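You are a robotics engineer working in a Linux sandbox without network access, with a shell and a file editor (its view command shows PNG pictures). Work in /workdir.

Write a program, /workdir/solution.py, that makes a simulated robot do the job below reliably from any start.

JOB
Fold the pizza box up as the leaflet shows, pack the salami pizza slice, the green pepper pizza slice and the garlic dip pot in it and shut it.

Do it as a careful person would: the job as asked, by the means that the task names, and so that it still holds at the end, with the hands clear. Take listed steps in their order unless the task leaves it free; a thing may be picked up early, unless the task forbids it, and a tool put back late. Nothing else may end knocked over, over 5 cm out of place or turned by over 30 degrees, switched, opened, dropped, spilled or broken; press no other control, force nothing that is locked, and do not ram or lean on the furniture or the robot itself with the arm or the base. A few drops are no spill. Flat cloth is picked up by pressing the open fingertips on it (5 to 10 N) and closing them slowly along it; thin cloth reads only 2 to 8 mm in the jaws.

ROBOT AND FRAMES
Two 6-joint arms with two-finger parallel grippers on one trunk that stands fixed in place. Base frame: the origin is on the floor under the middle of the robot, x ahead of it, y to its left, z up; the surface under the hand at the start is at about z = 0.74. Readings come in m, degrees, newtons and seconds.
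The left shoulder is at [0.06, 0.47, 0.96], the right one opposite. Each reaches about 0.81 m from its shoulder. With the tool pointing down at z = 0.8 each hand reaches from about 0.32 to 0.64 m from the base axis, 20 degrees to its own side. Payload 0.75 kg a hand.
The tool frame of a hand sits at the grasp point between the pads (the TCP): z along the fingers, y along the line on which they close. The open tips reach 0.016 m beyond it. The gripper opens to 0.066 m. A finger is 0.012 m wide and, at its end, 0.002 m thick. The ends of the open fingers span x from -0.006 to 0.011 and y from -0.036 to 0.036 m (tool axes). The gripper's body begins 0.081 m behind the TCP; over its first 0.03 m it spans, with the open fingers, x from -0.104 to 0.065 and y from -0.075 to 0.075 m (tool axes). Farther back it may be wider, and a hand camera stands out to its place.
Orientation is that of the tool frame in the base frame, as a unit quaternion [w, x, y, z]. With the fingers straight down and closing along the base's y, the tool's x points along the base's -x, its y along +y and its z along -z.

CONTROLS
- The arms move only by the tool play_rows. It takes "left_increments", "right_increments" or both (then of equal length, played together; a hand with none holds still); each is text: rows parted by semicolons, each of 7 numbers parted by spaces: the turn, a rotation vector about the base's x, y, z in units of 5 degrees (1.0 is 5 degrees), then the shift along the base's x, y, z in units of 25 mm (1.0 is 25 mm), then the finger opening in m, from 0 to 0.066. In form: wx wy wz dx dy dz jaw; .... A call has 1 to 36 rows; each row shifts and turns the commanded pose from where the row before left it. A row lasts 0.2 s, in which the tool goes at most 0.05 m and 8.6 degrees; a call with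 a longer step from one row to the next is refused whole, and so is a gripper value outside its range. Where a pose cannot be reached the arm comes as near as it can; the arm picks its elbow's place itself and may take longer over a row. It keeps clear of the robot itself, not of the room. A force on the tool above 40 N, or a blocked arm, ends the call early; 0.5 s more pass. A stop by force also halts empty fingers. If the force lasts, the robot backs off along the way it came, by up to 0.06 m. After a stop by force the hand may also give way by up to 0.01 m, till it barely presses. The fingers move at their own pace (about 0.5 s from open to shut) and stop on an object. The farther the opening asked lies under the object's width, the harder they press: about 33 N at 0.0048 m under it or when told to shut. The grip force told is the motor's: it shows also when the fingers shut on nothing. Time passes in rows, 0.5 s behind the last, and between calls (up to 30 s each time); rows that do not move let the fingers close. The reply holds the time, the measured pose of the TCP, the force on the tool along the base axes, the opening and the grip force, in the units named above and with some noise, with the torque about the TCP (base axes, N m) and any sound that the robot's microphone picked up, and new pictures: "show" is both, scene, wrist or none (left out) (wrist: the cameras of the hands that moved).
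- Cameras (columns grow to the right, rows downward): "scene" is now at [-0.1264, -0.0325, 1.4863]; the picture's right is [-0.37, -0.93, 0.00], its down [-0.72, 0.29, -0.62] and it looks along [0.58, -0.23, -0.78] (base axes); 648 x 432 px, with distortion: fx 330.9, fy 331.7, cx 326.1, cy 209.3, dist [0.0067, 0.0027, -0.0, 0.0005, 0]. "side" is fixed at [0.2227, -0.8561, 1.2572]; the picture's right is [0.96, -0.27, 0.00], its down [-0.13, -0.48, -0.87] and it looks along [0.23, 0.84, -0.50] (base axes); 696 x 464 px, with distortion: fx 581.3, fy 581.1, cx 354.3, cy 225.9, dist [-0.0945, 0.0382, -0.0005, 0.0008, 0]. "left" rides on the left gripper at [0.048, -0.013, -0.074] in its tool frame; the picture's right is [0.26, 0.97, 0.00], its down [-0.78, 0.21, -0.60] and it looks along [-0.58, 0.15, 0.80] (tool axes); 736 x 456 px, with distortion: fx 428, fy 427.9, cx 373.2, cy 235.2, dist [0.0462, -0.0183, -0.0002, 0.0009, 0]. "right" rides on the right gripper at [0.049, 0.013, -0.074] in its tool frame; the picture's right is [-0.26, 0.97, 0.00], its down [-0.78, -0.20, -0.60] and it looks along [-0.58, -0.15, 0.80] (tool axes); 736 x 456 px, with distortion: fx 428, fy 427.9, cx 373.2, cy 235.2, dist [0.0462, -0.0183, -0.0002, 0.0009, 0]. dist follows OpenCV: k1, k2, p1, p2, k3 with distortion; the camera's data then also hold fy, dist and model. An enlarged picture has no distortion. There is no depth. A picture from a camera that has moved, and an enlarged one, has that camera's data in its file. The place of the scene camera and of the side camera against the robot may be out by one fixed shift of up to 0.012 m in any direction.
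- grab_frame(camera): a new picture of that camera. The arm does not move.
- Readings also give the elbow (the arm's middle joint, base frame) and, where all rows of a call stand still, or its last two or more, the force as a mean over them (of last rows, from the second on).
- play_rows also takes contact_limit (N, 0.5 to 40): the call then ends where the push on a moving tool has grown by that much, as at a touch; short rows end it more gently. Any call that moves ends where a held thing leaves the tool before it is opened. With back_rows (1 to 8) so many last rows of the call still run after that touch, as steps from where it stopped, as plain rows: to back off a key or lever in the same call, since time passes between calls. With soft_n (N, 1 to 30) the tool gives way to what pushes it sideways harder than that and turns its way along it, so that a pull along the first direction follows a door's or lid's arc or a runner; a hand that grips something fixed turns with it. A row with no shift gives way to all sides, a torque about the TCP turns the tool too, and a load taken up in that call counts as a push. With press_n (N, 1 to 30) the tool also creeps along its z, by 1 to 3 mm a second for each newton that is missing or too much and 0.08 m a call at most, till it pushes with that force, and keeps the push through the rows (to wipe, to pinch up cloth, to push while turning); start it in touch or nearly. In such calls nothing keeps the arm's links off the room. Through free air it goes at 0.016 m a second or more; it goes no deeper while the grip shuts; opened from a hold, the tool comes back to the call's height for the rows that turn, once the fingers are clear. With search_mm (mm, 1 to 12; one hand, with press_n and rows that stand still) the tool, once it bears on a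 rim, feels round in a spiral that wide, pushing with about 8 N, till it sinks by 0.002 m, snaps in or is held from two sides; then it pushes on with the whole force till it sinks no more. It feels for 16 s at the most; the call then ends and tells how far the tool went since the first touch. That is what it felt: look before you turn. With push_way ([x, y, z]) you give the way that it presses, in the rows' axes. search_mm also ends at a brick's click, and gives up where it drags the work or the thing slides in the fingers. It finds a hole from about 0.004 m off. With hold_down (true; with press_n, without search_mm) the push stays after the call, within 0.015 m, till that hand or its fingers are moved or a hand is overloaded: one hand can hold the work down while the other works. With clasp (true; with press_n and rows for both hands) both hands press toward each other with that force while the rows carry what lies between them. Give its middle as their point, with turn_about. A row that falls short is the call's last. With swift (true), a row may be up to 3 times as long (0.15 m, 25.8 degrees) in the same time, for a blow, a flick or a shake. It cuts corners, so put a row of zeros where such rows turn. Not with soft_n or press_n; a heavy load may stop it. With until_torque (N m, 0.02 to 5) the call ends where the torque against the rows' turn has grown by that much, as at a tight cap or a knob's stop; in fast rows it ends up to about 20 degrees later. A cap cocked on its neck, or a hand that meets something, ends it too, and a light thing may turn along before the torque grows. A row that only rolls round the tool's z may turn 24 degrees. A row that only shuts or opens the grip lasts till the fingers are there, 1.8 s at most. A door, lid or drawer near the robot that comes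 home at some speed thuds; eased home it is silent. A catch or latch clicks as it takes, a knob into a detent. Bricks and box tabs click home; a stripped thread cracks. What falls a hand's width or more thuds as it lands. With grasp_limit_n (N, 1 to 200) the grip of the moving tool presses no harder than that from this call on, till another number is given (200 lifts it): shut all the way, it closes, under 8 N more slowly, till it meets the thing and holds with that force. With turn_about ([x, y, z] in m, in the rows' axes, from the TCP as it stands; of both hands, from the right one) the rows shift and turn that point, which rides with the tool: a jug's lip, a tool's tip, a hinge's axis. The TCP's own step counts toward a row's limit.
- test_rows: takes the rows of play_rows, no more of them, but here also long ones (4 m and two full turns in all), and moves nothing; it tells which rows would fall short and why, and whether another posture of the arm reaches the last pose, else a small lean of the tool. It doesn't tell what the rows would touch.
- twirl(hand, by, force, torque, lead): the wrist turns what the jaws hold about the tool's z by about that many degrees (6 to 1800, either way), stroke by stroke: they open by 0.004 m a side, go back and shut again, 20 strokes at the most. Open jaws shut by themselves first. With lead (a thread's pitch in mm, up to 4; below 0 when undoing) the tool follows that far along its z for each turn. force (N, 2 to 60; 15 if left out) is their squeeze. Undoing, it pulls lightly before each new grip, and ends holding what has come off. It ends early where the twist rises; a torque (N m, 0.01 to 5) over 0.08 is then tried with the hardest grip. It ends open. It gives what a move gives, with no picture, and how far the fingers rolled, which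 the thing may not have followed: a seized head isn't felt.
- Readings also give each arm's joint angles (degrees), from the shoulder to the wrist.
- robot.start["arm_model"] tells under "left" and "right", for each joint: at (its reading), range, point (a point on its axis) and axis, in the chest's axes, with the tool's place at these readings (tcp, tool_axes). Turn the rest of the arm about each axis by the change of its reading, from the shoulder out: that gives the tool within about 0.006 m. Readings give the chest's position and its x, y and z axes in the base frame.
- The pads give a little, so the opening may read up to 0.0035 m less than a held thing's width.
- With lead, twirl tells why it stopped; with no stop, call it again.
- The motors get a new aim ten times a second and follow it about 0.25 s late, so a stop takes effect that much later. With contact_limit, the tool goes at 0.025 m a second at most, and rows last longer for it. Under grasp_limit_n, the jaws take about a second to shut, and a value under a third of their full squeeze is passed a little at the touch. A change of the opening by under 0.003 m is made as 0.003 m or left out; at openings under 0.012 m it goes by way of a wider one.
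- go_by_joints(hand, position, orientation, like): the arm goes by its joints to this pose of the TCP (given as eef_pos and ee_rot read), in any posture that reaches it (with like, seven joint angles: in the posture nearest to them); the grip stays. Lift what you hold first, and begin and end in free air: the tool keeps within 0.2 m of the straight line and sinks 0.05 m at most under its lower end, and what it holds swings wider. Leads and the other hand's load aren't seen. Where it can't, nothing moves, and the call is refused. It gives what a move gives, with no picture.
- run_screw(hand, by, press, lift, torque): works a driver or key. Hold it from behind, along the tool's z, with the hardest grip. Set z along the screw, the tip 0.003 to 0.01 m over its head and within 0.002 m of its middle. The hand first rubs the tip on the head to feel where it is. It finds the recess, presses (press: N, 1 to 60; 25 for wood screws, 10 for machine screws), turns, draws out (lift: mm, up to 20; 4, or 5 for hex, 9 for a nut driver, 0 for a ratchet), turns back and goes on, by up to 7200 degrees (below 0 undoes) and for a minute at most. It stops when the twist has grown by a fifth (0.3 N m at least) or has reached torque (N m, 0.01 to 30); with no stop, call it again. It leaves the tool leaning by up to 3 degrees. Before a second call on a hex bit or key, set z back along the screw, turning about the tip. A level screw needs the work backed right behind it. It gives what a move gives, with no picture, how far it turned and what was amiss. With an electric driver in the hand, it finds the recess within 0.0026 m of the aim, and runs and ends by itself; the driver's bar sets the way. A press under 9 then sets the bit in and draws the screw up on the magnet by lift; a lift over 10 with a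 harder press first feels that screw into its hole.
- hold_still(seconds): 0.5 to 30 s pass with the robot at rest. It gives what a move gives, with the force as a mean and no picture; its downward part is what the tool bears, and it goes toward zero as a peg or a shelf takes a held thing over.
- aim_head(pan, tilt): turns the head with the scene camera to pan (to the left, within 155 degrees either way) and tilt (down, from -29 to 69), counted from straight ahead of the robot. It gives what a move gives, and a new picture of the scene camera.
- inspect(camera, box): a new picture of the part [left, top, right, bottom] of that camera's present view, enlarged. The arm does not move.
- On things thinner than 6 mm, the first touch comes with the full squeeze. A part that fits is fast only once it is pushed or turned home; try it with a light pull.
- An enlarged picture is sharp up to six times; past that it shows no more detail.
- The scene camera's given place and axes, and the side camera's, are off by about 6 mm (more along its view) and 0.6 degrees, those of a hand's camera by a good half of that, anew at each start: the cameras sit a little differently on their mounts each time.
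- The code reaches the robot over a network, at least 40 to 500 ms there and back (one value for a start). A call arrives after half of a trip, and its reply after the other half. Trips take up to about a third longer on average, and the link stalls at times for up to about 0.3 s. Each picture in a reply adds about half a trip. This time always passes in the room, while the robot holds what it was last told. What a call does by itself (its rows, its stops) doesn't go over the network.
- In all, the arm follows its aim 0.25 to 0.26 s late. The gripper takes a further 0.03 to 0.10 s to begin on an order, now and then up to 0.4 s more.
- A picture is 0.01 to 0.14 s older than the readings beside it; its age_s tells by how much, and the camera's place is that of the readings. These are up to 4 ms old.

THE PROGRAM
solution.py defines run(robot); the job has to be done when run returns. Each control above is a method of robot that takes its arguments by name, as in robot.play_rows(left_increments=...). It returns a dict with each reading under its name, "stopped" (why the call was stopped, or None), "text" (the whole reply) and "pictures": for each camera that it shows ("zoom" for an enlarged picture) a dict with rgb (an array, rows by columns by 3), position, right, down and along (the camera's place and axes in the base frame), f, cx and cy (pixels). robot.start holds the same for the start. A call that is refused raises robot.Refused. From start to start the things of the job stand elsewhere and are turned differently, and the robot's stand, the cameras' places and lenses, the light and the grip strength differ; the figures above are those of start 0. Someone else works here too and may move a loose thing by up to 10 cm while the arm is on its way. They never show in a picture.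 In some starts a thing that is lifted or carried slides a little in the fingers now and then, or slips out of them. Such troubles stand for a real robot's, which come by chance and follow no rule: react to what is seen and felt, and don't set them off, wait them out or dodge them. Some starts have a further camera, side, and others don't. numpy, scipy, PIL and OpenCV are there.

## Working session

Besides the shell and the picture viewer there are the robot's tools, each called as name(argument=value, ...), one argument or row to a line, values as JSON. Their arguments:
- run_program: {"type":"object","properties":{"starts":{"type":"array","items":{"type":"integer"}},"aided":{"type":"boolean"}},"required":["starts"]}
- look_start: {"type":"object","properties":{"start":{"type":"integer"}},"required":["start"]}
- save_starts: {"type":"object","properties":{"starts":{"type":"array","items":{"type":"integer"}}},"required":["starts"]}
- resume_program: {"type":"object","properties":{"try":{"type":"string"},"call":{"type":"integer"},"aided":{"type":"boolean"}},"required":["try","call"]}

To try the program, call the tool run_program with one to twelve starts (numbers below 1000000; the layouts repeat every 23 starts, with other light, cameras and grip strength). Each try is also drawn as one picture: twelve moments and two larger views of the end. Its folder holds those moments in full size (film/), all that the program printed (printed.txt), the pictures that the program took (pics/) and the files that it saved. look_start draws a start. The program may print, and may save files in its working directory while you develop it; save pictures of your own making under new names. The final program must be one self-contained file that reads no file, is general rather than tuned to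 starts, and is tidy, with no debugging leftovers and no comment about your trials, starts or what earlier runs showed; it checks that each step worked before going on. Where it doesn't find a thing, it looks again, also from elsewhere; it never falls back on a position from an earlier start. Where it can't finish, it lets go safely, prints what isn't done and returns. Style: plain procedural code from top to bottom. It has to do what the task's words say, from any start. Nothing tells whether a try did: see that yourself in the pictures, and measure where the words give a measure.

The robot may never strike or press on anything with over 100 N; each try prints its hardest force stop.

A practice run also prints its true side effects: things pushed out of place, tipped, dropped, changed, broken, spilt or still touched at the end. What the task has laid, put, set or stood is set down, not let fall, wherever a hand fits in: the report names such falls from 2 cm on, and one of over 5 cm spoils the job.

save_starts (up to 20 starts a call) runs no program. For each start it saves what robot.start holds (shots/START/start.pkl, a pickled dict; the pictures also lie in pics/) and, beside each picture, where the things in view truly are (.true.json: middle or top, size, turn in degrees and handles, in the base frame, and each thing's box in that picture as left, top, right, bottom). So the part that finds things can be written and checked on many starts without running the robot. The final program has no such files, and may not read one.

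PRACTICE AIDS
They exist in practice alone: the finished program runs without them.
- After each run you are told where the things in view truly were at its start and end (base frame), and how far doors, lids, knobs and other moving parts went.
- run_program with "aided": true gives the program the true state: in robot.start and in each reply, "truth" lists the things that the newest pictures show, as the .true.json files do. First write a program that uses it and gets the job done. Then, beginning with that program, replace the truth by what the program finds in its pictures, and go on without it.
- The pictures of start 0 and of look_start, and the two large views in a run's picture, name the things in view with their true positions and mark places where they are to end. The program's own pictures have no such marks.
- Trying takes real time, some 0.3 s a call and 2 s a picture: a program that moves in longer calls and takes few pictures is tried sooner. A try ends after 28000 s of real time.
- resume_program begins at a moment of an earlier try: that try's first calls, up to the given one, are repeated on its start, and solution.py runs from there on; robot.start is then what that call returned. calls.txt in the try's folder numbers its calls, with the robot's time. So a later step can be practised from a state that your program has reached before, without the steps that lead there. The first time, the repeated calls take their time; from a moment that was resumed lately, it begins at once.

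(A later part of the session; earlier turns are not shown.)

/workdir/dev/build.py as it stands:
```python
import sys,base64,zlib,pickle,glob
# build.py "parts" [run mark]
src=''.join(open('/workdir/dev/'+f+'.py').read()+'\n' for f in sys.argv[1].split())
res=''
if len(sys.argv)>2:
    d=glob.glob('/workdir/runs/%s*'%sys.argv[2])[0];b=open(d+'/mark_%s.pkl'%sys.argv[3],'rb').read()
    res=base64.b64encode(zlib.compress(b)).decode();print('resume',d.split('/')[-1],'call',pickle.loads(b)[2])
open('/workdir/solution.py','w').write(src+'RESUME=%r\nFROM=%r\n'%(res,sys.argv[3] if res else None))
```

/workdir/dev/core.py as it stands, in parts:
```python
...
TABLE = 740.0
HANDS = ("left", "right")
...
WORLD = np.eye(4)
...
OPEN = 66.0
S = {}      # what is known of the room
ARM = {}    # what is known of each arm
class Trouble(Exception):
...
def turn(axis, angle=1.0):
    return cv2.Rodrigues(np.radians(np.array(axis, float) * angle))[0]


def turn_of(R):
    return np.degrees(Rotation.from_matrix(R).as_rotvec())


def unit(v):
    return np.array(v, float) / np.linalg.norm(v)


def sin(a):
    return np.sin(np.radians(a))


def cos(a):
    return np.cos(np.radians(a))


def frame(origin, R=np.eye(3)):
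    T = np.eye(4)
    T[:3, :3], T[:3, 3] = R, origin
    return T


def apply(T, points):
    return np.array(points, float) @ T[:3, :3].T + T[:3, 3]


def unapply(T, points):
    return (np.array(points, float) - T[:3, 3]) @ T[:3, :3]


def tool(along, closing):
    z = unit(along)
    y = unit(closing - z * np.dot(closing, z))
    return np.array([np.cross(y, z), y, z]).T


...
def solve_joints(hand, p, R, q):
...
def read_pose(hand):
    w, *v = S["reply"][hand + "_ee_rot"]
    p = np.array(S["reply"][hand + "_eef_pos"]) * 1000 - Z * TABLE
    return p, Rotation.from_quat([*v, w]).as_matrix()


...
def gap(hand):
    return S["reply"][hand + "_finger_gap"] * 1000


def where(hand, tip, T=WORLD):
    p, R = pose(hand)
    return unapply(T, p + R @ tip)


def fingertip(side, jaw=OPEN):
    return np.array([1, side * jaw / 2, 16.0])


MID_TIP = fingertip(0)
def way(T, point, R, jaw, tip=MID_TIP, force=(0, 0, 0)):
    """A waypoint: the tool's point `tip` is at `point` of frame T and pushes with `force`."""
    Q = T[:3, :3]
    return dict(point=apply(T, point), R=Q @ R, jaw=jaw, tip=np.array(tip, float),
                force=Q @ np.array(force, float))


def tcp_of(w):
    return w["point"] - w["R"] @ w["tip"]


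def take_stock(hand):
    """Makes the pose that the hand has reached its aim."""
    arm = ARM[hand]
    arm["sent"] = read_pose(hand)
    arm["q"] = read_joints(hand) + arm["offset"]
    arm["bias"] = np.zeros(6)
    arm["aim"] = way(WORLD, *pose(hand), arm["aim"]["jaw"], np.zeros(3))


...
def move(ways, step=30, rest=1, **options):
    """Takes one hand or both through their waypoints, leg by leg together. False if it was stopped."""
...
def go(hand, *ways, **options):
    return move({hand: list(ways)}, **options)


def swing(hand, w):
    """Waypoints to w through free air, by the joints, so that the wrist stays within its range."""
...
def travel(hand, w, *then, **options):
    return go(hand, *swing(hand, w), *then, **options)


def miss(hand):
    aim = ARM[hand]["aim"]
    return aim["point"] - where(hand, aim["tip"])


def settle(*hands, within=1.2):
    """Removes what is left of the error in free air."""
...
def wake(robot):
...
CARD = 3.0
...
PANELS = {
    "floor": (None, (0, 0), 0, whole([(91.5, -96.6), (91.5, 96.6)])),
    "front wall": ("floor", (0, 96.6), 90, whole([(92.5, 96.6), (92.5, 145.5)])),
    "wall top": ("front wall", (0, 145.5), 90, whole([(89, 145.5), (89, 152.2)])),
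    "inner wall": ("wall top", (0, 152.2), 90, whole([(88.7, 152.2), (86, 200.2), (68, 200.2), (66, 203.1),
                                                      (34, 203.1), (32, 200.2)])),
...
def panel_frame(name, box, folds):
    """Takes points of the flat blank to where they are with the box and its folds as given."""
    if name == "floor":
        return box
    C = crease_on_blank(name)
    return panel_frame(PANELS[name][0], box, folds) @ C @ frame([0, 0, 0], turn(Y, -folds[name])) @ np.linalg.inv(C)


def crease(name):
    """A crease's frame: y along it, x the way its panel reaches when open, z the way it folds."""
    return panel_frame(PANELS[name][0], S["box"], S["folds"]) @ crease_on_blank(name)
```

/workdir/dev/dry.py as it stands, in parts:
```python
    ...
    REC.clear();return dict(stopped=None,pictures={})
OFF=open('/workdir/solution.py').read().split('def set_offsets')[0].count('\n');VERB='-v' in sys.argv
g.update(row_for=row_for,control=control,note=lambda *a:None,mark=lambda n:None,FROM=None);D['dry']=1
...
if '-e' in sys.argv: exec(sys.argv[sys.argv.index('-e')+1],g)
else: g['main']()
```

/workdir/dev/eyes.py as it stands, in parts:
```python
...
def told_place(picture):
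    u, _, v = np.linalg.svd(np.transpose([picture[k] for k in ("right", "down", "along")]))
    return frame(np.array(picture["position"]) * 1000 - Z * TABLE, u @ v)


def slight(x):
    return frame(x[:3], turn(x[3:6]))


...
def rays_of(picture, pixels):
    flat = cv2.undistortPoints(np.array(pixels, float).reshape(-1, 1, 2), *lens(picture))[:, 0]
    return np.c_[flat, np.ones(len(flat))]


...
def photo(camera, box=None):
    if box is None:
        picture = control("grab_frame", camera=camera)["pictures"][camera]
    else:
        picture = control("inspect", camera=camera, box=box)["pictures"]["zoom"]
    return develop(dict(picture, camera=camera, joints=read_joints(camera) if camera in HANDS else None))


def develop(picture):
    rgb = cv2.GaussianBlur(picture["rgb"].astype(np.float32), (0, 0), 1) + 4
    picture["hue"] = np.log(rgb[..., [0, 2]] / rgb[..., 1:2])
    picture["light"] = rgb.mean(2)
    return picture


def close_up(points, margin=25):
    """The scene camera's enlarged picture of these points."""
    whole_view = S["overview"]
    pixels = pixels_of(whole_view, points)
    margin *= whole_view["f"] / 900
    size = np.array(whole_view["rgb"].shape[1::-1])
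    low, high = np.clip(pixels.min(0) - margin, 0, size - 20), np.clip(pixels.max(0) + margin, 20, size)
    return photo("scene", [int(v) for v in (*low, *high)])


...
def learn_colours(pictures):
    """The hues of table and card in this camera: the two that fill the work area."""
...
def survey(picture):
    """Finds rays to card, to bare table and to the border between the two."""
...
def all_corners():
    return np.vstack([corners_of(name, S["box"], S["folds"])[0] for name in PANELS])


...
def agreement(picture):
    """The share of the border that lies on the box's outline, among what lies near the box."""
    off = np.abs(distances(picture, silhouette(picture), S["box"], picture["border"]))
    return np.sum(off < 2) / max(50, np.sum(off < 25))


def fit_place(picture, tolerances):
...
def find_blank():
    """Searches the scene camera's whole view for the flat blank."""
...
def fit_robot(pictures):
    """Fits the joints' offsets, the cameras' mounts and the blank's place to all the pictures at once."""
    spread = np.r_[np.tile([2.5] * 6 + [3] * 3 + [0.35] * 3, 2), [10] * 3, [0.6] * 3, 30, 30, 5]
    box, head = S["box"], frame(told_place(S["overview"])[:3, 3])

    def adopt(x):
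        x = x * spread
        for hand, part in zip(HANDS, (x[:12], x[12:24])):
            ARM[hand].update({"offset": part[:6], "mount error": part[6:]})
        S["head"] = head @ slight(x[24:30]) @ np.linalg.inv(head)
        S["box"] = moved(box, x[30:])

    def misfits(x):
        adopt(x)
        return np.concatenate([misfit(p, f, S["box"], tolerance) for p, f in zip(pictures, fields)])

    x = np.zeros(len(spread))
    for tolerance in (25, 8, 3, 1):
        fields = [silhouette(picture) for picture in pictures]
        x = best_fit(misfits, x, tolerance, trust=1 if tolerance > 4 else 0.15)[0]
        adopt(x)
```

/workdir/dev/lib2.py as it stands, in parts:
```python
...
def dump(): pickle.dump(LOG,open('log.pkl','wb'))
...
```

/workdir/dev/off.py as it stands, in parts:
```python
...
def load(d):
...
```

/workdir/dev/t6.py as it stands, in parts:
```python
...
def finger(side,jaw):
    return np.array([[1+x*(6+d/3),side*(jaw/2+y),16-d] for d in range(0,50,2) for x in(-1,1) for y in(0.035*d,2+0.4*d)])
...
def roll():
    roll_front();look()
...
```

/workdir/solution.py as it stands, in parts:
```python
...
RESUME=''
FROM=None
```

View /workdir/m.png

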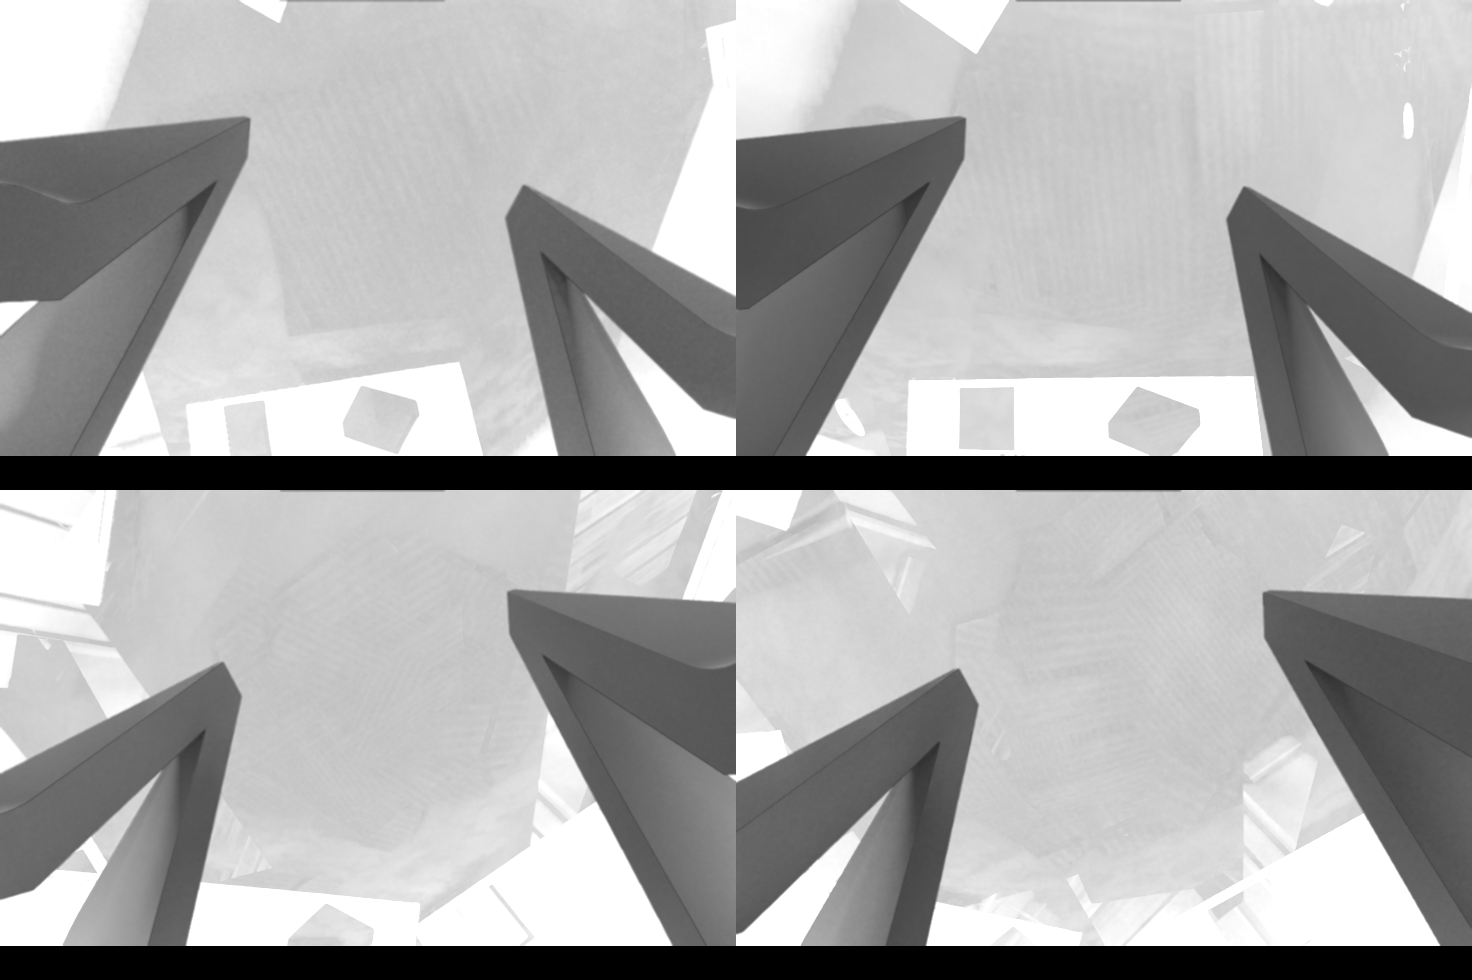

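```bash
cd /workdir; cat > dev/k2.py <<'E'
exec(open('/workdir/dev/off.py').read())
O=[]
for s in (15,2,1,4,7,12):
    L,P=load('runs/038_start%d'%s);A=pickle.load(open('/tmp/cal_%d.pkl'%s,'rb'))[0]
    for h in HANDS:
        p=[p for p in P if p['camera']==h][0];m=(cv2.imread('/tmp/f_%d_%s.png'%(s,h),0)<150).astype('u1')
        cs=sorted(cv2.findContours(m,cv2.RETR_EXTERNAL,cv2.CHAIN_APPROX_NONE)[0],key=cv2.contourArea)[-2:];cs.sort(key=lambda c:c[:,0,0].mean())
        uv=[]
        for k,c in enumerate(cs):
            c=c[:,0].astype(float);c=c[c[:,1]<330];sg=1-2*k
            n=(h=='left')==(k==0)
            uv+=[c[np.argmax(c@[sg*(1 if n else 0.45),-1])],c[np.argmax(c@[sg,0.35 if n else -0.15])]]
        O.append((s,h,rays_of(p,uv),A[h]['mount'],A[h]['mount error'],uv))
for use in(0,1):
    R=np.zeros((len(O),4,3))
    for j in range(4):
        Ms=[M@slight(e*use) for _,_,_,M,e,_ in O];d=[unit(M[:3,:3]@o[2][j]) for M,o in zip(Ms,O)];N=[np.eye(3)-np.outer(v,v) for v in d]
        x=np.linalg.solve(sum(N),sum(n@M[:3,3] for n,M in zip(N,Ms)));print(j,x)
        R[:,j]=[n@(M[:3,3]-x) for n,M in zip(N,Ms)]
    for o,r in zip(O,R): print(o[0],o[1],r.mean(0),np.linalg.norm(r,axis=1))
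E
python3 dev/k2.py
```

```text
0 [ 12.87 -29.34   6.24]
1 [  4.45 -29.06   5.73]
2 [10.47 31.67 11.6 ]
3 [ 1.07 31.48 11.63]
15 left [-0.44  1.01 -0.31] [1.4  1.33 0.95 1.14]
15 right [2.25 0.73 1.23] [2.73 2.6  2.71 2.73]
2 left [-0.52 -3.02 -0.16] [3.72 3.86 2.65 2.69]
2 right [2.03 2.55 1.53] [4.2  4.56 3.06 3.12]
1 left [-1.61 -2.09 -0.55] [2.54 2.72 3.06 2.81]
1 right [ 0.8   1.3  -0.15] [0.99 0.55 3.42 3.19]
4 left [-3.08 -1.81 -1.37] [3.74 3.66 4.45 3.68]
4 right [ 0.53 -0.61  0.29] [0.62 0.55 1.2  1.25]
7 left [-2.12 -0.73 -0.45] [2.56 2.06 3.42 3.09]
7 right [2.   0.56 1.16] [2.43 2.52 2.46 2.28]
12 left [-2.07  2.72 -2.06] [3.14 3.25 5.04 5.24]
12 right [ 2.24 -0.6   0.84] [2.66 2.73 2.65 1.93]
0 [  7.25 -33.53  18.28]
1 [ -2.64 -33.31  18.06]
2 [ 7.4  34.37 18.29]
3 [-2.54 34.06 17.96]
15 left [0.41 0.42 0.11] [0.54 0.9  0.59 0.61]
15 right [-0.18  0.68  0.07] [1.   0.92 0.62 0.51]
2 left [-0.14 -0.36 -0.01] [0.45 0.42 0.59 0.59]
2 right [-0.08  0.11 -0.02] [0.31 0.32 0.24 0.19]
1 left [0.25 0.01 0.1 ] [0.71 0.15 0.06 0.2 ]
1 right [-0.42 -0.27 -0.17] [0.76 0.84 0.52 0.44]
4 left [ 0.07 -0.15  0.11] [0.21 0.13 0.48 0.5 ]
4 right [ 0.01  0.07 -0.05] [0.29 0.24 0.38 0.27]
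7 left [ 0.06 -0.05  0.06] [0.18 0.11 0.12 0.18]
7 right [ 0.04 -0.16  0.04] [0.09 0.1  0.37 0.25]
12 left [-0.17  0.05 -0.13] [0.09 0.09 0.48 0.42]
12 right [ 0.15 -0.37 -0.1 ] [0.82 0.65 0.57 0.1 ]
```

```bash
cd /workdir/dev; cat > job.py <<'E'


# ------------------------------------------------------------ common moves

def other(hand):
    return HANDS[hand == "left"]


def shifted(w, by, **changes):
    return dict(w, point=w["point"] + by, **changes)


def radial(a):
    return X * cos(a) + Z * sin(a)


def outward(hand, point):
    """The level way from a shoulder to a point."""
    return unit((point - S["chest"] - np.array(ARM[hand]["model"]["point"][1]) * 1000) * [1, 1, 0])


def slanted(hand, lean, flip=1):
    """Tool axes in the box's frame: leaning away from the hand's own side, closing along x."""
    side = ARM[hand]["side"]
    return tool(-Z * cos(lean) - side * Y * sin(lean), flip * side * X)


def risen(hand, height=110):
    w = ARM[hand]["aim"]
    return shifted(w, Z * max(0, height - w["point"][2]), force=np.zeros(3))


def park(*hands):
    move({hand: [risen(hand)] for hand in hands}, rest=0)
    places = {hand: np.array([300, 430 * ARM[hand]["side"], 190.0]) for hand in hands}
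    move({hand: swing(hand, way(WORLD, p, tool(-Z, np.cross(Z, outward(hand, p))), OPEN))
          for hand, p in places.items()})


def let_go(*hands):
    aims = {hand: dict(ARM[hand]["aim"], force=np.zeros(3)) for hand in hands}
    move({hand: [w, shifted(w, 12 * Z)] for hand, w in aims.items()}, step=6, rest=0)
    park(*hands)


def nudge(hand, by):
    arm = ARM[hand]
    arm["bias"] = arm["bias"] + solve_joints(hand, tcp_of(arm["aim"]) + by, arm["aim"]["R"], arm["q"]) - arm["q"]


def on_card(hand, spot, height, force=(0, 0, 0), box=None):
    """The fingertips over a spot (x, y, lean, opening) of the box."""
    x, y, lean, jaw = spot
    return way(S["box"] if box is None else box, [x, y, height], slanted(hand, lean), jaw, (6, 0, 16), force)


def hold(hand, spot, press):
    """Pins the card to the table with the fingertips."""
    travel(hand, on_card(hand, spot, 110), on_card(hand, spot, 12))
    settle(hand, within=3)
    go(hand, on_card(hand, spot, CARD), on_card(hand, spot, CARD, -press * Z), step=4)
    ARM[hand]["pin"] = ARM[hand]["aim"]
    look()


def work(hand, ways, **options):
    """Moves a hand while the other one, which pins the card, meets most of its level push."""
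    pin = ARM[other(hand)]["pin"]
    holding = [dict(pin, force=pin["force"] - 0.8 * w["force"] * [1, 1, 0]) for w in ways]
    return move({hand: ways, other(hand): holding}, **options)


def apart(a, b):
    """How far the two ends of the box differ between two places."""
    ends = [[0, 150, 0], [0, -300, 0]]
    return np.linalg.norm(apply(a, ends) - apply(b, ends), axis=1).max()


# ------------------------------------------------------------- calibration

# What a hand camera looks at (y on the blank), from how far, and the tool's lean, cant and roll.
VIEWS = {
    "left": [(130, 320, 45, 30, -150), (130, 200, -15, 30, 90), (60, 240, 15, 15, 90), (-40, 240, 0, -30, 0),
             (60, 280, 15, 0, 0), (130, 240, -15, 30, 0), (60, 240, 15, 0, -90), (130, 280, 45, -30, -180)],
    "right": [(-100, 320, 30, 15, 90), (-180, 240, 15, 0, 90), (-100, 280, 0, -30, 30), (-260, 280, -15, 30, 30),
              (-180, 280, 15, 0, 0), (-100, 320, 45, -30, -90), (-260, 320, 45, -30, -180), (-100, 240, 30, 15, -120)]}


def view_from(hand, y, distance, lean, cant, roll):
    side, mount = ARM[hand]["side"], ARM[hand]["mount"]
    target = apply(S["box"], [0, y, 0])
    out = outward(hand, target)
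    R = turn(out, cant * side) @ tool(out * sin(lean) - Z * cos(lean), np.cross(Z, out)) @ turn(Z, roll * side)
    p = target - R @ apply(mount, distance * Z)
    travel(hand, way(WORLD, [p[0], p[1], max(p[2], 100)], R, OPEN, np.zeros(3)), rest=3)
    return photo(hand)


def calibrate():
    """Uses the flat blank as a target to learn where the hands and the cameras truly are."""
    park(*HANDS)
    control("aim_head", pan=5, tilt=55)
    for _ in range(3):
        S["overview"] = photo("scene")
        pictures = [find_blank()]
        for hand in HANDS:
            views = [view_from(hand, *view) for view in VIEWS[hand]]
            park(hand)
            learn_colours(views)
            pictures += map(survey, views)
        fit_robot(pictures)
        for hand in HANDS:
            take_stock(hand, keep_sent=True)
        pictures.append(survey(close_up(all_corners(), 40)))
        shares = [agreement(picture) for picture in pictures]
        note('cal',xyt(S['box']),ARM['left']['offset'],ARM['right']['offset'],np.round(shares,2)*100)
        if min(shares[0], shares[-1], np.median(shares[1:9]), np.median(shares[9:])) > 0.7:
            return
    raise Trouble("the flat blank was not found")


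# ---------------------------------------------------------- moving the box

def slide_blank(x, y):
    """Slides the flat blank square to the robot under the fingertips of both hands."""
    goal = frame([x, y, 0])
    spots = {"left": (0, 30, 30, OPEN), "right": (0, -237, 30, OPEN)}

    def both(height, force=(0, 0, 0), box=None):
        return {hand: [on_card(hand, spots[hand], height, force, box)] for hand in HANDS}

    for _ in range(4):
        if apart(S["box"], goal) < 9:
            return
        move({hand: swing(hand, ways[0]) for hand, ways in both(110).items()}, rest=0)
        move(both(12))
        settle(*HANDS, within=3)
        start = S["box"]
        look()
        if apart(start, S["box"]) < 10:
            move({hand: both(CARD)[hand] + both(CARD, -9 * Z)[hand] for hand in HANDS}, step=5)
            ways = {}
            for hand, spot in spots.items():
                drag = 4 * unit(apply(goal, [*spot[:2], 0]) - apply(start, [*spot[:2], 0]))
                ways[hand] = [on_card(hand, spot, CARD, force - 9 * Z, goal) for force in (drag, drag, 0)]
            move(ways, step=6, rest=2)
            for hand in HANDS:
                ARM[hand]["aim"] = shifted(ARM[hand]["aim"], -miss(hand) * [1, 1, 0])
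            S["box"] = goal
        let_go(*HANDS)
        look()
    if apart(S["box"], goal) > 20:
        raise Trouble("the blank could not be slid into place")


def carry_box(x, y, heading):
    """Pulls the box over the table by its far side wall."""
    goal = frame([x, y, 0], turn(Z, heading))

    def at(box, height, jaw):
        return way(box, [91.5, 40, height], slanted("left", 15), jaw)

    for _ in range(3):
        if apart(S["box"], goal) < 9:
            return
        travel("left", at(S["box"], 110, 36))
        look()
        go("left", at(S["box"], 110, 36), at(S["box"], 30, 36))
        settle("left", within=2)
        go("left", at(S["box"], 30, 0), rest=4, grasp_limit_n=10)
        st('grip','left')
        if gap("left") > 0.8:
            go("left", at(goal, 30, 0), step=6)
            settle("left", within=1.5)
            st('there','left',goal)
            S["box"] = goal
        go("left", at(S["box"], 30, 30), rest=2, grasp_limit_n=200)
        park("left")
        look()
    if apart(S["box"], goal) > 20:
        raise Trouble("the box could not be moved into place")


# ----------------------------------------------------------------- folding

def crease_at(name, x, y):
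    """A crease's frame, moved along the crease to lie abreast of a place on the box."""
    C = crease(name)
    return C @ frame([0, unapply(C, apply(S["box"], [x, y, 0]))[1], 0])


def scoop(lean, cant, side):
    """Tool axes in a crease's frame: the jaws close across the crease."""
    up = X * sin(lean) + Z * cos(lean)
    return tool(-up * cos(cant) - Y * sin(cant), side * (X * cos(lean) - Z * sin(lean)))


def springs_back_to(top):
    return 0.665 * (top - 15) - 4


def follow(hand, at, C, angles, stretches, inward=0, again=0, step=6):
    """Carries a panel round its crease; what the hand falls behind is made up in the next stretch."""
    for arc in np.array_split(angles, min(stretches, len(angles))) + [angles[-1:]] * again:
        work(hand, [at(a) for a in arc], step=step)
        st('arc %d'%arc[-1],hand,C,[D['tag']])
        out = C[:3, :3] @ unit(where(hand, ARM[hand]["aim"]["tip"], C) * [1, 0, 1])
        ahead = np.cross(out, C[:3, 1])
        lag = np.clip(miss(hand) @ ahead, -10, 10)
        if again and arc[-1] == angles[-1] and abs(lag) < 1.5:
            break
        nudge(hand, 0.7 * lag * ahead + inward * np.clip(miss(hand) @ out, -8, 8) * out)


def fold_up(name, hand, length, place, need, top, flip=-1):
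    """Wedges a fingertip under a panel's edge and carries the panel round to `top`; that takes `need` N."""
    D['tag']=name
    C = crease_at(name, *place)
    sense = np.sign((S["box"][:3, 1] * ARM[hand]["side"] + S["box"][:3, 0]) @ C[:3, 1])
    side, push = flip * sense, max(7, 1.7 * need)

    def at(point, force, lean=16, cant=25, toe=4, jaw=OPEN):
        R = turn(Z, toe * sense) @ scoop(lean, cant * sense, side)
        return way(C, point, R, jaw, fingertip(side, jaw) + 6 * sense * side * X, force)

    def beside(out, height, force):
        return at([length + out, 0, height], force, 6, -3, -8)

    def under(a, off=0, load=1):
        depth = np.interp(a, [30, 72], [5, length * 0.25])
        point = radial(a) * length - radial(max(a, 72)) * depth - radial(a + 90) * (CARD / 2 + off)
        ears = np.interp(a, [132, 142], [0, 10]) if "side" in name else 0
        inward = np.interp(a, [15, 30, 45, 90], [push, need, 0.55 * need, 0.15 * need])
        force = (need * min(1, a / 15) + ears) * radial(a + 90) - inward * radial(a)
        lean = np.interp(a, [90, 150], [16, 34 if name == "flap" else 16])
        return at(point, force * load, lean, jaw=np.interp(a, [30, 70], [OPEN, 30]))

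    now = S["folds"][name]
    if now < 15:
        travel(hand, beside(7, 110, 0 * Z), beside(7, 9, 0 * Z))
        settle(hand)
        go(hand, beside(7, -1, -5 * Z), step=4)
        work(hand, [beside(1.7, -1, -(push + 2) * X - 5 * Z)], step=2)
        st('edge',hand,C,[name])
        work(hand, [at([length + 1.5, 0, -1.5], -(push + 1) * X - 4 * Z, 6, 25, -8),
                    at([length - 2, 0, -1.5], -(push + 2) * X - 3 * Z)], step=2.5)
        st('toe',hand,C,[name])
        follow(hand, under, C, np.arange(8, 45, 2.0), 5)
        now = 45
    elif now < 60:
        start = shifted(under(now, 4, 0), C[:3, 0] * 16)
        travel(hand, shifted(start, 90 * Z), start)
        settle(hand, within=2)
        go(hand, under(now, 4, 0), step=5)
    else:
        travel(hand, shifted(under(now, 12, 0), 90 * Z), under(now, 12, 0))
        settle(hand, within=2)
    follow(hand, under, C, np.arange(min(top, 132), now, -3.0)[::-1], 4, 0.4, step=8)
    if top > 132:
        follow(hand, under, C, np.arange(top, 132, -2.0)[::-1], 3, 0.4, again=3, step=8)
    ARM[hand]["bias"] *= 0
    rest = springs_back_to(top) - 6
    work(hand, [under(a, min(5, (top - a) / 8), 0) for a in np.linspace(top - 5, rest, 10)], step=10)
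    st('back',hand,C,[name])
    away = radial(min(85, rest)) * (0.25 * length + 5) + 4 * X
    go(hand, shifted(ARM[hand]["aim"], C[:3, :3] @ away), step=10, rest=0)
    go(hand, risen(hand))
    S["folds"][name] = springs_back_to(top)


def finger_shape(side, jaw):
    return np.array([[1 + x * (6 + d / 3), side * (jaw / 2 + y), 16 - d]
                     for d in range(0, 50, 2) for x in (-1, 1) for y in (0.035 * d, 2 + 0.4 * d)])


def push_ear(name, hand, top, tilt=0):
    """Sweeps an ear of a standing wall inward with the side of a finger."""
    D['tag']=name
    C = crease(name)
    up, to_crease = np.sign(C[2, 1]) * Y, C[:3, :3].T @ S["box"][:3, :3]
    side = -np.sign((to_crease @ slanted(hand, 30, -1))[2, 1])

    def at(a, height=0, off=0, force=0):
        R = to_crease @ slanted(hand, 30 + tilt * np.interp(a, [-30, 60], [1, 0]), -1)
        jaw, normal = np.interp(a, [-20, 30], [OPEN, 40]), radial(a + 90)
        shape = (finger_shape(side, jaw) - fingertip(side, jaw)) @ R.T
        bulge = (shape[shape @ up < 38] @ normal).max()
        point = radial(a) * 42 - normal * (bulge + CARD / 2 + off) + up * (height - 16)
        return way(C, point, R, jaw, fingertip(side, jaw), force * normal)

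    now = S["folds"][name]
    travel(hand, at(now, 100, 12), at(now, 0, 12))
    settle(hand, within=3)
    for arc in np.array_split(np.linspace(now, top, 28), 4):
        go(hand, *[at(a, force=2.5) for a in arc], step=8, rest=3 if arc[-1] == top else 1)
        st('push %d'%arc[-1],hand,C,[name,PANELS[name][0]])
    go(hand, *[at(a, off=3) for a in np.linspace(top - 15, 75, 6)], at(75, 100, 5), step=12)
    S["folds"][name] = 85


def press_side(name):
    """Brings a side wall back upright; folding its ears has pulled it outward."""
    D['tag']='press '+name
    C = crease_at(name, 0, 50)
    R = C[:3, :3].T @ S["box"][:3, :3] @ slanted("left", 30, -1)

    def at(a, up=0, force=0):
        point = radial(a) * 32 - radial(a + 90) * CARD / 2 + up * Z
        return way(C, point, R, 50, fingertip(np.sign(R[0, 1]), 50), force * radial(a + 90))

    travel("left", at(55, 70), at(55))
    settle("left", within=2)
    go("left", at(80, 0, 1), at(96, 0, 4), step=4, rest=5)
    go("left", at(60), at(60, 70), step=10)
    st('out','left',C,[name])


def roll_inner_wall():
    """Rolls the inner wall over the ears with the left hand and squeezes it against the front wall."""
    D['tag']='roll'
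    hand, C = "left", crease("front wall")

    def pusher(wall, top, inner, force=0 * Z, off=0):
        fold, way_on = top + inner, wall + top + inner
        off += CARD / 2 + np.interp(fold, [120, 150], [2, 0])
        point = 48.9 * radial(wall) + 6.7 * radial(wall + top) - off * radial(way_on + 90) \
            + np.interp(fold, [110, 150], [35, 42]) * radial(way_on)
        return way(C, point, scoop(np.interp(fold, [80, 150], [40, 0]), 0, 1), 56, fingertip(-1, 56), force)

    def clamp(x, jaw, force, height=3):
        return way(C, [x, 0, height], scoop(0, 0, 1), jaw, MID_TIP, force)

    def pad(height, force, jaw=24):
        return way(C, [face, 0, height], scoop(0, 0, 1), jaw, fingertip(-1, jaw), force)

    go(hand, shifted(pusher(49, 1, 1, off=25), 45 * Z), pusher(49, 1, 1, off=25), pusher(49, 1, 1, off=6))
    settle(hand, within=2)
    st('under',hand,C,FPS)
    # The three folds and the push along x and z, stage by stage.
    stages = np.array([[49, 1, 1, 0, 0], [90, 7, 6, -4, 0], [90, 30, 13, -5, -4], [90, 60, 13, -2, -7],
                       [90, 92, 16, 2, -8], [90, 95, 55, 6, -5]])
    for stretch in np.array_split(np.linspace(0, 5, 26), 5):
        keys = [[np.interp(u, range(6), column) for column in stages.T] for u in stretch]
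        work(hand, [pusher(*key[:3], key[3] * X + key[4] * Z) for key in keys], step=5)
        st('roll %.1f'%stretch[-1],hand,C,FPS)
        nudge(hand, 0.4 * np.clip(miss(hand), -4, 4))
    work(hand, [clamp(-11, 42, 6 * X - 3 * Z, 2)], step=3, rest=2)
    st('low',hand,C,FPS)
    ARM[hand]["bias"] *= 0
    work(hand, [clamp(-11, 24, 8 * X), clamp(-8, 0, 10 * X + 5 * Z)], rest=5)
    st('clamp',hand,C,FPS)
    for pull in (10, 14, 18):
        if gap(hand) > 11:
            work(hand, [clamp(3.5 - gap(hand) / 2, 0, pull * X + 8 * Z)], rest=6)
            st('out %d'%pull,hand,C,FPS)
    face = where(hand, fingertip(-1, gap(hand)), C)[0]
    ARM[hand]["aim"] = pad(3, 10 * X + 5 * Z, gap(hand))
    work(hand, [pad(3, 12 * X), pad(16, 12 * X + 8 * Z)], step=3)
    for height in (12, 8, 3):
        work(hand, [pad(height, 10 * X - 9 * Z)], step=1, rest=3)
    st('drag',hand,C,FPS)
    work(hand, [pad(3, 5 * X - 4 * Z)], rest=10)
    work(hand, [pad(3, 0 * X), shifted(pad(5, 0 * X), -6 * C[:3, 0])], step=2, rest=3)
    st('free',hand,C,FPS)
    go(hand, risen(hand))
    S["folds"].update({"front wall": 90, "wall top": 90, "inner wall": 90})


def press_ridge():
    """Presses on top of the rolled wall, which sends its tabs into their slots."""
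    def at(height, force=0):
        return way(S["box"], [0, 90.5, height], slanted("left", 0), OPEN, MID_TIP, -force * Z)

    travel("left", at(110), at(60))
    settle("left")
    for force in (5, 22):
        go("left", at(53, force), step=3, rest=5)
        st('ridge %d'%force,'left',None,FPS)
    go("left", at(53), at(80), step=8)


def fold_panel(name, hand, spot, enough, tops, *how, **options):
    """Folds a panel, farther each time, till it stays at `enough` degrees."""
    for top in tops:
        if S["folds"][name] >= enough:
            return
        hold(other(hand), spot, 22)
        fold_up(name, hand, *how, top, **options)
        if "side" in name:
            S["folds"].update({ear: -40 for ear in PANELS if PANELS[ear][0] == name})
        park(hand)
        let_go(other(hand))
        look()
    if S["folds"][name] < enough - 8:
        raise Trouble("the %s does not stay folded" % name)


def fold_ear(name, hand, spot, tilt=0):
    for top in (160, 165, 170):
        hold(other(hand), spot, 15)
        push_ear(name, hand, top, tilt)
        park(hand)
        let_go(other(hand))
        look()
        if S["folds"][name] > 72:
            return
    raise Trouble("the %s does not stay folded" % name)


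FLOOR_SPOT = (0, -35, 40, 0)
LID_SPOT = (0, -206, 39, 0)


def fold_sides():
    slide_blank(410, 122)
    fold_panel("near side", "right", (15, -2, 30, OPEN), 80, (159, 160, 162), 49.1, (0, -68), 7, flip=1)
    fold_panel("far side", "left", (0, -25, 35, OPEN), 80, (159, 160, 162), 49.1, (0, 42), 7)


def fold_ears():
    fold_ear("near back ear", "right", (0, 25, 30, OPEN))
    carry_box(388, 115, -6)
    fold_ear("far back ear", "right", (0, 25, 30, OPEN), tilt=5)
    fold_ear("far front ear", "left", FLOOR_SPOT)
    fold_ear("near front ear", "left", FLOOR_SPOT)


def fold_front():
    hold("right", FLOOR_SPOT, 22)
    press_side("near side")
    press_side("far side")
    fold_up("front wall", "left", 103.6, (0, 0), 3.5, 88)
    roll_inner_wall()
    let_go("right")
    look()
    press_ridge()
    park("left")
    look()
    if S["folds"]["wall top"] < 80:
        raise Trouble("the inner wall has not locked")


def fold_wings():
    carry_box(400, 146, -2)
    fold_panel("far wing", "right", LID_SPOT, 88, (166, 170, 172), 41, (0, -285), 8)
    carry_box(388, 158, 11)
    fold_panel("near wing", "right", LID_SPOT, 88, (166, 170, 172), 41, (0, -285), 8)


def fold_flap():
    fold_panel("flap", "right", LID_SPOT, 72, (142, 149, 156), 39.5, (0, 0), 8)


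# -------------------------------------------------------------------- food

# Where each thing goes in the box: x, y and the way a slice points.
PLACES = {"salami pizza slice": (42, -23, 76), "green pepper pizza slice": (-42, -23, 104), "garlic dip pot": (0, 42, 90)}


def pack(name):
    D['tag']=name
    hand, pot = "right", "pot" in name
    x, y, heading = PLACES[name]
    goal = S["box"] @ frame([x, y, CARD], turn(Z, heading))
    lean = 33 if pot else 22

    def at(T, up, jaw):
        return way(T, [0, 0, (20 if pot else 11) + up], tool(X * sin(lean) - Z * cos(lean), Y), jaw, [1, 0, 0 if pot else 10])

    T = find_food(name)
    travel(hand, at(T, 90, OPEN), rest=3)
    T = find_food(name,hand)
    go(hand, at(T, 32, OPEN), rest=3)
    T = find_food(name,hand)
    go(hand, at(T, 32, OPEN))
    settle(hand, within=1.5)
    go(hand, at(T, 0, OPEN), step=8)
    settle(hand, within=1.5)
    go(hand, at(T, 0, 0), rest=7, grasp_limit_n=5 if pot else 4)
    rep('grip',name,T)
    width, S["carrying"] = gap(hand), True
    go(hand, at(T, 15, 0), step=5)
    go(hand, at(T, 70, 0), at(goal, 76, 0), at(goal, 14, 0), step=20)
    settle(hand, within=1.5)
    rep('over',name,goal)
    S["carrying"] = False
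    go(hand, at(goal, -1, 0), step=4, rest=2)
    go(hand, at(goal, -1, min(OPEN, width + 12)), rest=3)
    go(hand, at(goal, 25, min(OPEN, width + 12)), step=8, rest=0)
    go(hand, risen(hand), grasp_limit_n=200)
    rep('off',name,goal)
    park(hand)
    look()


def pack_food():
    carry_box(352, 102, -6)
    for name in PLACES:
        pack(name)


# ----------------------------------------------------------------- the lid

def on_lid(back, lid, r, force=(0, 0, 0)):
    """The shut right fingers on the lid's outer face, r from its crease."""
    tilt = back + lid
    off = np.interp(tilt, [140, 180], [0, 4])
    point = apply(panel_frame("lid", WORLD, {"back wall": back, "lid": lid}), [20, -145.6 - r, -off])
    return way(S["box"], point, slanted("right", np.interp(tilt, [60, 150], [55, 35])), 0, MID_TIP, force)


def lid_at(tilt):
    back = min(90, tilt - min(11, tilt / 8))
    push = np.interp(tilt, [20, 80, 145, 160], [1, 2.5, 2.5, 3]) * (Y * sin(tilt) + Z * cos(tilt))
    return on_lid(back, tilt - back, np.interp(tilt, [50, 80, 100, 125], [165, 100, 90, 85]), push)


def raise_lid():
    """The left hand holds the far wall. The right one lifts the lid by a wing, then pushes it up from behind."""
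    D['tag']='lid'
    B = S["box"]

    def rim(height, jaw, force=0):
        return way(B, [91.5, 40, height], slanted("left", 42, -1), jaw, MID_TIP, -force * Z)

    def pinch(tilt, jaw, force=0, up=0):
        folds = dict(S["folds"], **{"back wall": 0.62 * tilt, "lid": 0.38 * tilt})
        point = apply(panel_frame("far wing", WORLD, folds), [111, -265, CARD / 2]) + up * Z
        R = turn(Y, 90 - S["folds"]["far wing"]) @ slanted("right", 15 - 0.45 * tilt)
        return way(B, point, R, jaw, MID_TIP, force * (Y * sin(tilt) + Z * cos(tilt)))

    travel("left", rim(120, 26), rim(38, 26))
    settle("left", within=2)
    go("left", rim(38, 0), rest=4)
    go("left", rim(38, 0, 6))
    st('rim','left',B,LPS)
    travel("right", pinch(0, 30, up=80), pinch(0, 30))
    settle("right", within=2)
    go("right", pinch(0, 0), rest=4, grasp_limit_n=8)
    st('pinch','right',B,LPS)
    go("right", *[pinch(tilt, 0, 2) for tilt in np.arange(2, 63, 3.0)], step=12)
    st('raised','right',B,LPS)
    go("right", *[pinch(tilt, 0) for tilt in np.arange(59, 22, -4.0)], rest=2)
    go("right", pinch(23, 26), rest=2, grasp_limit_n=200)
    go("right", pinch(23, 26, up=70), shifted(pinch(23, 0, up=70), -130 * B[:3, 1]), rest=0)
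    travel("right", on_lid(30, 0, 250), on_lid(7.5, 0, 225), step=20)
    S["folds"].update({"back wall": 9, "lid": 6})
    look()
    go("right", on_lid(7.5, 0, 165), step=10)
    st('under','right',B,LPS)
    for arc in np.array_split(np.arange(15, 131, 3.0), 3):
        go("right", *map(lid_at, arc), step=12)
        st('lid %d'%arc[-1],'right',B,LPS)
    S["folds"].update({"back wall": 90, "lid": 40})
    go("left", rim(38, 22), rest=3)
    go("left", shifted(rim(66, 22), 30 * B[:3, 1]), shifted(rim(70, 22), 90 * B[:3, 1]), step=10)


def tuck_flap():
    """The right hand lowers the lid; the left one bends the flap in behind the inner wall."""
    D['tag']='tuck'
    ajar = 75.5

    def guard(y, z, force=0):
        return way(S["box"], [0, y, z], slanted("left", 32, -1), 0, (7, 0, 16), -force * Y)

    def on_flap(fold):
        return apply(panel_frame("flap", WORLD, {"back wall": 90, "lid": ajar, "flap": fold}), [0, -360, 0])[1:]

    def both(lefts, lid, down):
        ways = [on_lid(90, lid, 85, -0.75 * w["force"] @ S["box"][:3, :3] - down * Z) for w in lefts]
        move({"left": lefts, "right": ways}, step=2.5, rest=2)
        st('tuck','left',None,LPS)
        st('    ','right')

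    go("left", guard(150, 85))
    look()
    go("right", *map(lid_at, np.arange(132, 146, 2.0)), *map(lid_at, np.arange(146, 161, 1.0)), step=8)
    go("right", on_lid(90, ajar, 85, -4 * Z), step=2, rest=3)
    S["folds"]["lid"] = ajar
    st('ajar','right',None,LPS)
    look()
    now = min(S["folds"]["flap"], 90)
    y, z = on_flap(now)
    go("left", guard(y + 25, z + 4), guard(y + 6, z + 2), step=8)
    settle("left")
    both([guard(*on_flap(fold), np.interp(fold - now, [0, 15], [1, 7])) for fold in np.linspace(now, 115, 8)], ajar, 6)
    peek()
    both([guard(77, 61, 7)], ajar + 5, 12)
    both([guard(82, 59, 6)], ajar + 7, 16)
    peek()
    both([guard(88, 60, 2), guard(108, 66)], ajar + 9, 12)
    for force in (12, 16):
        go("right", on_lid(90, 90, 85, -force * Z), step=2, rest=3)
        st('home %d'%force,'right',None,LPS)
    S["folds"].update({"lid": 90, "flap": 88})
    look()


def press_lid():
    def at(height, force=0):
        return way(S["box"], [0, 70, height], slanted("left", 42, -1), 0, MID_TIP, -force * Z)

    go("left", at(75), at(53), at(53, 15), step=4, rest=3)
    st('press','left',None,LPS)
    let_go("right")
    go("left", at(53), at(62), step=1.5)
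    let_go("left")
    look()
    control("hold_still", seconds=20)
    look()


def shut_lid():
    raise_lid()
    tuck_flap()
    press_lid()


STEPS = [calibrate, fold_sides, fold_ears, fold_front, fold_wings, fold_flap, pack_food, shut_lid]
E
python3 - <<'E'
s=open('core.py').read()
s=s.replace('''def take_stock(hand):''','''def take_stock(hand, keep_sent=False):''').replace('''    arm["sent"] = read_pose(hand)
    arm["q"]''','''    if not keep_sent:
        arm["sent"] = read_pose(hand)
    arm["q"]''')
open('core.py','w').write(s)
s=open('eyes.py').read()
s=s.replace("np.tile([2.5] * 6 + [3] * 3 + [0.35] * 3, 2)","np.tile([0.8, 0.5, 0.5, 2.5, 2, 2.5] + [3.5] * 3 + [0.35] * 3, 2)")
s=s.replace('''box, head = S["box"], frame(told_place(S["overview"])[:3, 3])''','''box, head = S["box"], frame(told_place(S["overview"])[:3, 3])''')
open('eyes.py','w').write(s)
E
cat > hooks.py <<'E'

# ------------------------------------------------------------ development hooks
import pickle, base64, zlib, traceback
np.set_printoptions(precision=1,suppress=True,linewidth=200)
D=dict(n=0,T={},log=[],tag='',map=np.eye(4))
FPS=['front wall','wall top','inner wall','far front ear','near front ear','far side','near side']
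LPS=['back wall','lid','far wing','near wing','flap']
TN={'far side':'left side','near side':'right side','far front ear':'left front ear','near front ear':'right front ear','far back ear':'left back ear','near back ear':'right back ear','far wing':'left lid wing','near wing':'right lid wing','flap':'lid flap'}
def note(*a):
    with open('log.txt','a') as f: print(D['n'],*a,file=f)
def xyt(B): return np.r_[B[:2,3],turn_of(B[:3,:3])[2]]
_control=control
def control(name,**kw):
    before=state() if name in('inspect','grab_frame') else None
    r=_control(name,**kw); D['n']+=1
    if 'truth' in r: D['T'].update({t['name'].replace('pizza box ',''):t for t in r['truth']})
    if 'truth' in r: D['seen']=[t['name'].replace('pizza box ','') for t in r['truth']]
    d={k:v for k,v in r.items() if k not in('pictures','arm_model')}
    d['pictures']={c:{k:v for k,v in p.items() if k!='rgb'} for c,p in r.get('pictures',{}).items()}
    for c,p in r.get('pictures',{}).items(): cv2.imwrite('p%03d_%s.jpg'%(D['n'],c),p['rgb'][:,:,::-1],[1,96])
    d.update(n=D['n'],name=name,kw=kw,state=before,tag=D['tag'],aim={h:ARM[h]['aim'] for h in HANDS},T=dict(D['T']),map=D['map'])
    D['log'].append(d)
    if r.get('stopped'): note('STOP',r['stopped'][:70])
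    for l in r['text'].split('\n'):
        if any(w in l for w in('sound','heard','short','click','thud','reach','itself')): note('>>',l[:200])
    return r
def state():
    s={k:v for k,v in S.items() if k!='robot' and not k.startswith('_')}
    s['reply']={k:v for k,v in S['reply'].items() if k not in('pictures','truth','text','arm_model')}
    if 'overview' in s: s['overview']={k:v for k,v in s['overview'].items() if k not in('rgb','hue','light','areas','border')}
    return pickle.dumps((s,ARM,D['n'],D['T'],D['map']))
def mark(name):
    open('mark_%s.pkl'%name,'wb').write(state()); note('MARK',name)
def true_folds(T=None):
    return {p:(T or D['T']).get(TN.get(p,p),{}).get('now',0) for p in PANELS}
def true_box(T=None,M=None):
    T=T or D['T'];t=T['pizza box'];c=np.array(t['centre'])*1000;c[2]=0
    return (D['map'] if M is None else M)@frame(c,turn(Z,t['yaw']-180))
def st(tag,hand,T=None,parts=()):
    if 'dry' in D: return
    T=S['box'] if T is None else T;a=ARM[hand]['aim'];Q=T[:3,:3].T;extra=[]
    if D['T']:
        t=D['T']['pizza box'];f=true_folds();b=np.linalg.inv(S['box'])@true_box()
        extra=['box %.0f %.0f %.0f'%tuple(xyt(b)),'tilt %d'%t['tilt'] if t['tilt'] else '',*[str(f[p])+('' if TN.get(p,p) in D.get('seen',[]) else '?') for p in parts]]
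    note(tag,hand[0],where(hand,a['tip'],T),'F',np.round(Q@S['reply'][hand+'_ft_force']).astype(int),'gap %.1f'%gap(hand),*extra)
def rep(tag,name,T):
    if 'dry' in D: return
    st(tag,'right',T);photo('right')
    if D['T']: t=D['T'][name];note('  ',unapply(true_box(),apply(D['map'],np.array(t['centre'])*1000-Z*TABLE)),t['yaw'],t['tilt'],S['reply']['right_gripper_force'])
def peek():
    if 'dry' not in D: close_up(all_corners())
def run(robot):
    if RESUME:
        s,a,D['n'],D['T'],D['map']=pickle.loads(zlib.decompress(base64.b64decode(RESUME)));S.update(s);ARM.update(a);S['robot']=robot
    else:
        wake(robot);D['T'].update({t['name'].replace('pizza box ',''):t for t in robot.start.get('truth',[])})
    try: main()
    except Trouble as e: note('TROUBLE',e);print('TROUBLE',e)
    except Exception: note('CRASH',traceback.format_exc());print(traceback.format_exc())
    finally:
        note('END',{k:v for k,v in true_folds().items() if abs(v)>1})
        pickle.dump(D['log'],open('log.pkl','wb'))
def main():
    names=[f.__name__ for f in STEPS]
    for f in STEPS[names.index(FROM) if FROM else 0:]:
        D['tag']=f.__name__;mark(f.__name__);f()
        if f is calibrate and D['T'] and 'dry' not in D:
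            ns=[n for n in PANELS if TN.get(n,n) in D['T'] and n in('lid','flap','inner wall','front wall','back wall','wall top')]
            v=np.array(D['T']['inner wall']['centre'])-D['T']['lid flap']['centre'];c=np.array(D['T']['pizza box']['centre'])*[1000,1000,0]
            D['map']=S['box']@np.linalg.inv(frame(c,turn(Z,np.degrees(np.arctan2(-v[0],v[1])))))
    mark('end')
E
cat > aid.py <<'E'
def look():
    if 'dry' in D: return
    p=survey(close_up(all_corners(),40));S['box']=true_box();S['folds']=true_folds();b=S['box']
    fit_place(p,[3,1]);d=xyt(np.linalg.inv(b)@S['box']);a=agreement(p)
    note('look',xyt(b),'vis',d,'%.2f'%a,{k:v for k,v in S['folds'].items() if abs(v-D.setdefault('last',{}).get(k,0))>2});D['last']=dict(S['folds'])
    if a<0.6 or apart(b,S['box'])>6: S['box']=b
FT={'salami pizza slice':(611,-359,92),'green pepper pizza slice':(526,-368,101),'garlic dip pot':(439,-378,0)}
def find_food(name,camera='scene'):
    if 'dry' in D: x,y,yaw=FT[name]
    else:
        if camera=='scene': close_up(np.array([[280,-230,0],[700,-230,0],[280,-520,0],[700,-520,0]]),0)
        else: photo(camera)
        t=D['T'][name];x,y,_=apply(D['map'],np.array(t['centre'])*1000);yaw=t['yaw']
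    if 'pot' in name: return frame([x,y,12],turn(Z,90))
    return frame([x-11*cos(yaw),y-11*sin(yaw),12],turn(Z,yaw))
E
sed -i 's/size = np.array(whole_view\["rgb"\].shape\[1::-1\])/size = np.array(whole_view["size"])/; s/    picture\["light"\] = rgb.mean(2)/    picture["light"], picture["size"] = rgb.mean(2), rgb.shape[1::-1]/' eyes.py
sed -i "s/split('def set_offsets')/split('# ------------------------------------------------------------ common moves')/; s/^else: g\['main'\]()/else: g['STEPS'].pop(0);g['main']()/" dry.py
python3 build.py "core eyes job hooks aid"; python3 dry.py | cut -c1-170 | head -60
```

```text
Traceback (most recent call last):
  File "/workdir/dev/dry.py", line 67, in <module>
    else: g['STEPS'].pop(0);g['main']()
                            ~~~~~~~~~^^
  File "<string>", line 1238, in main
  File "<string>", line 973, in fold_ears
  File "<string>", line 732, in carry_box
Trouble: the box could not be moved into place
```

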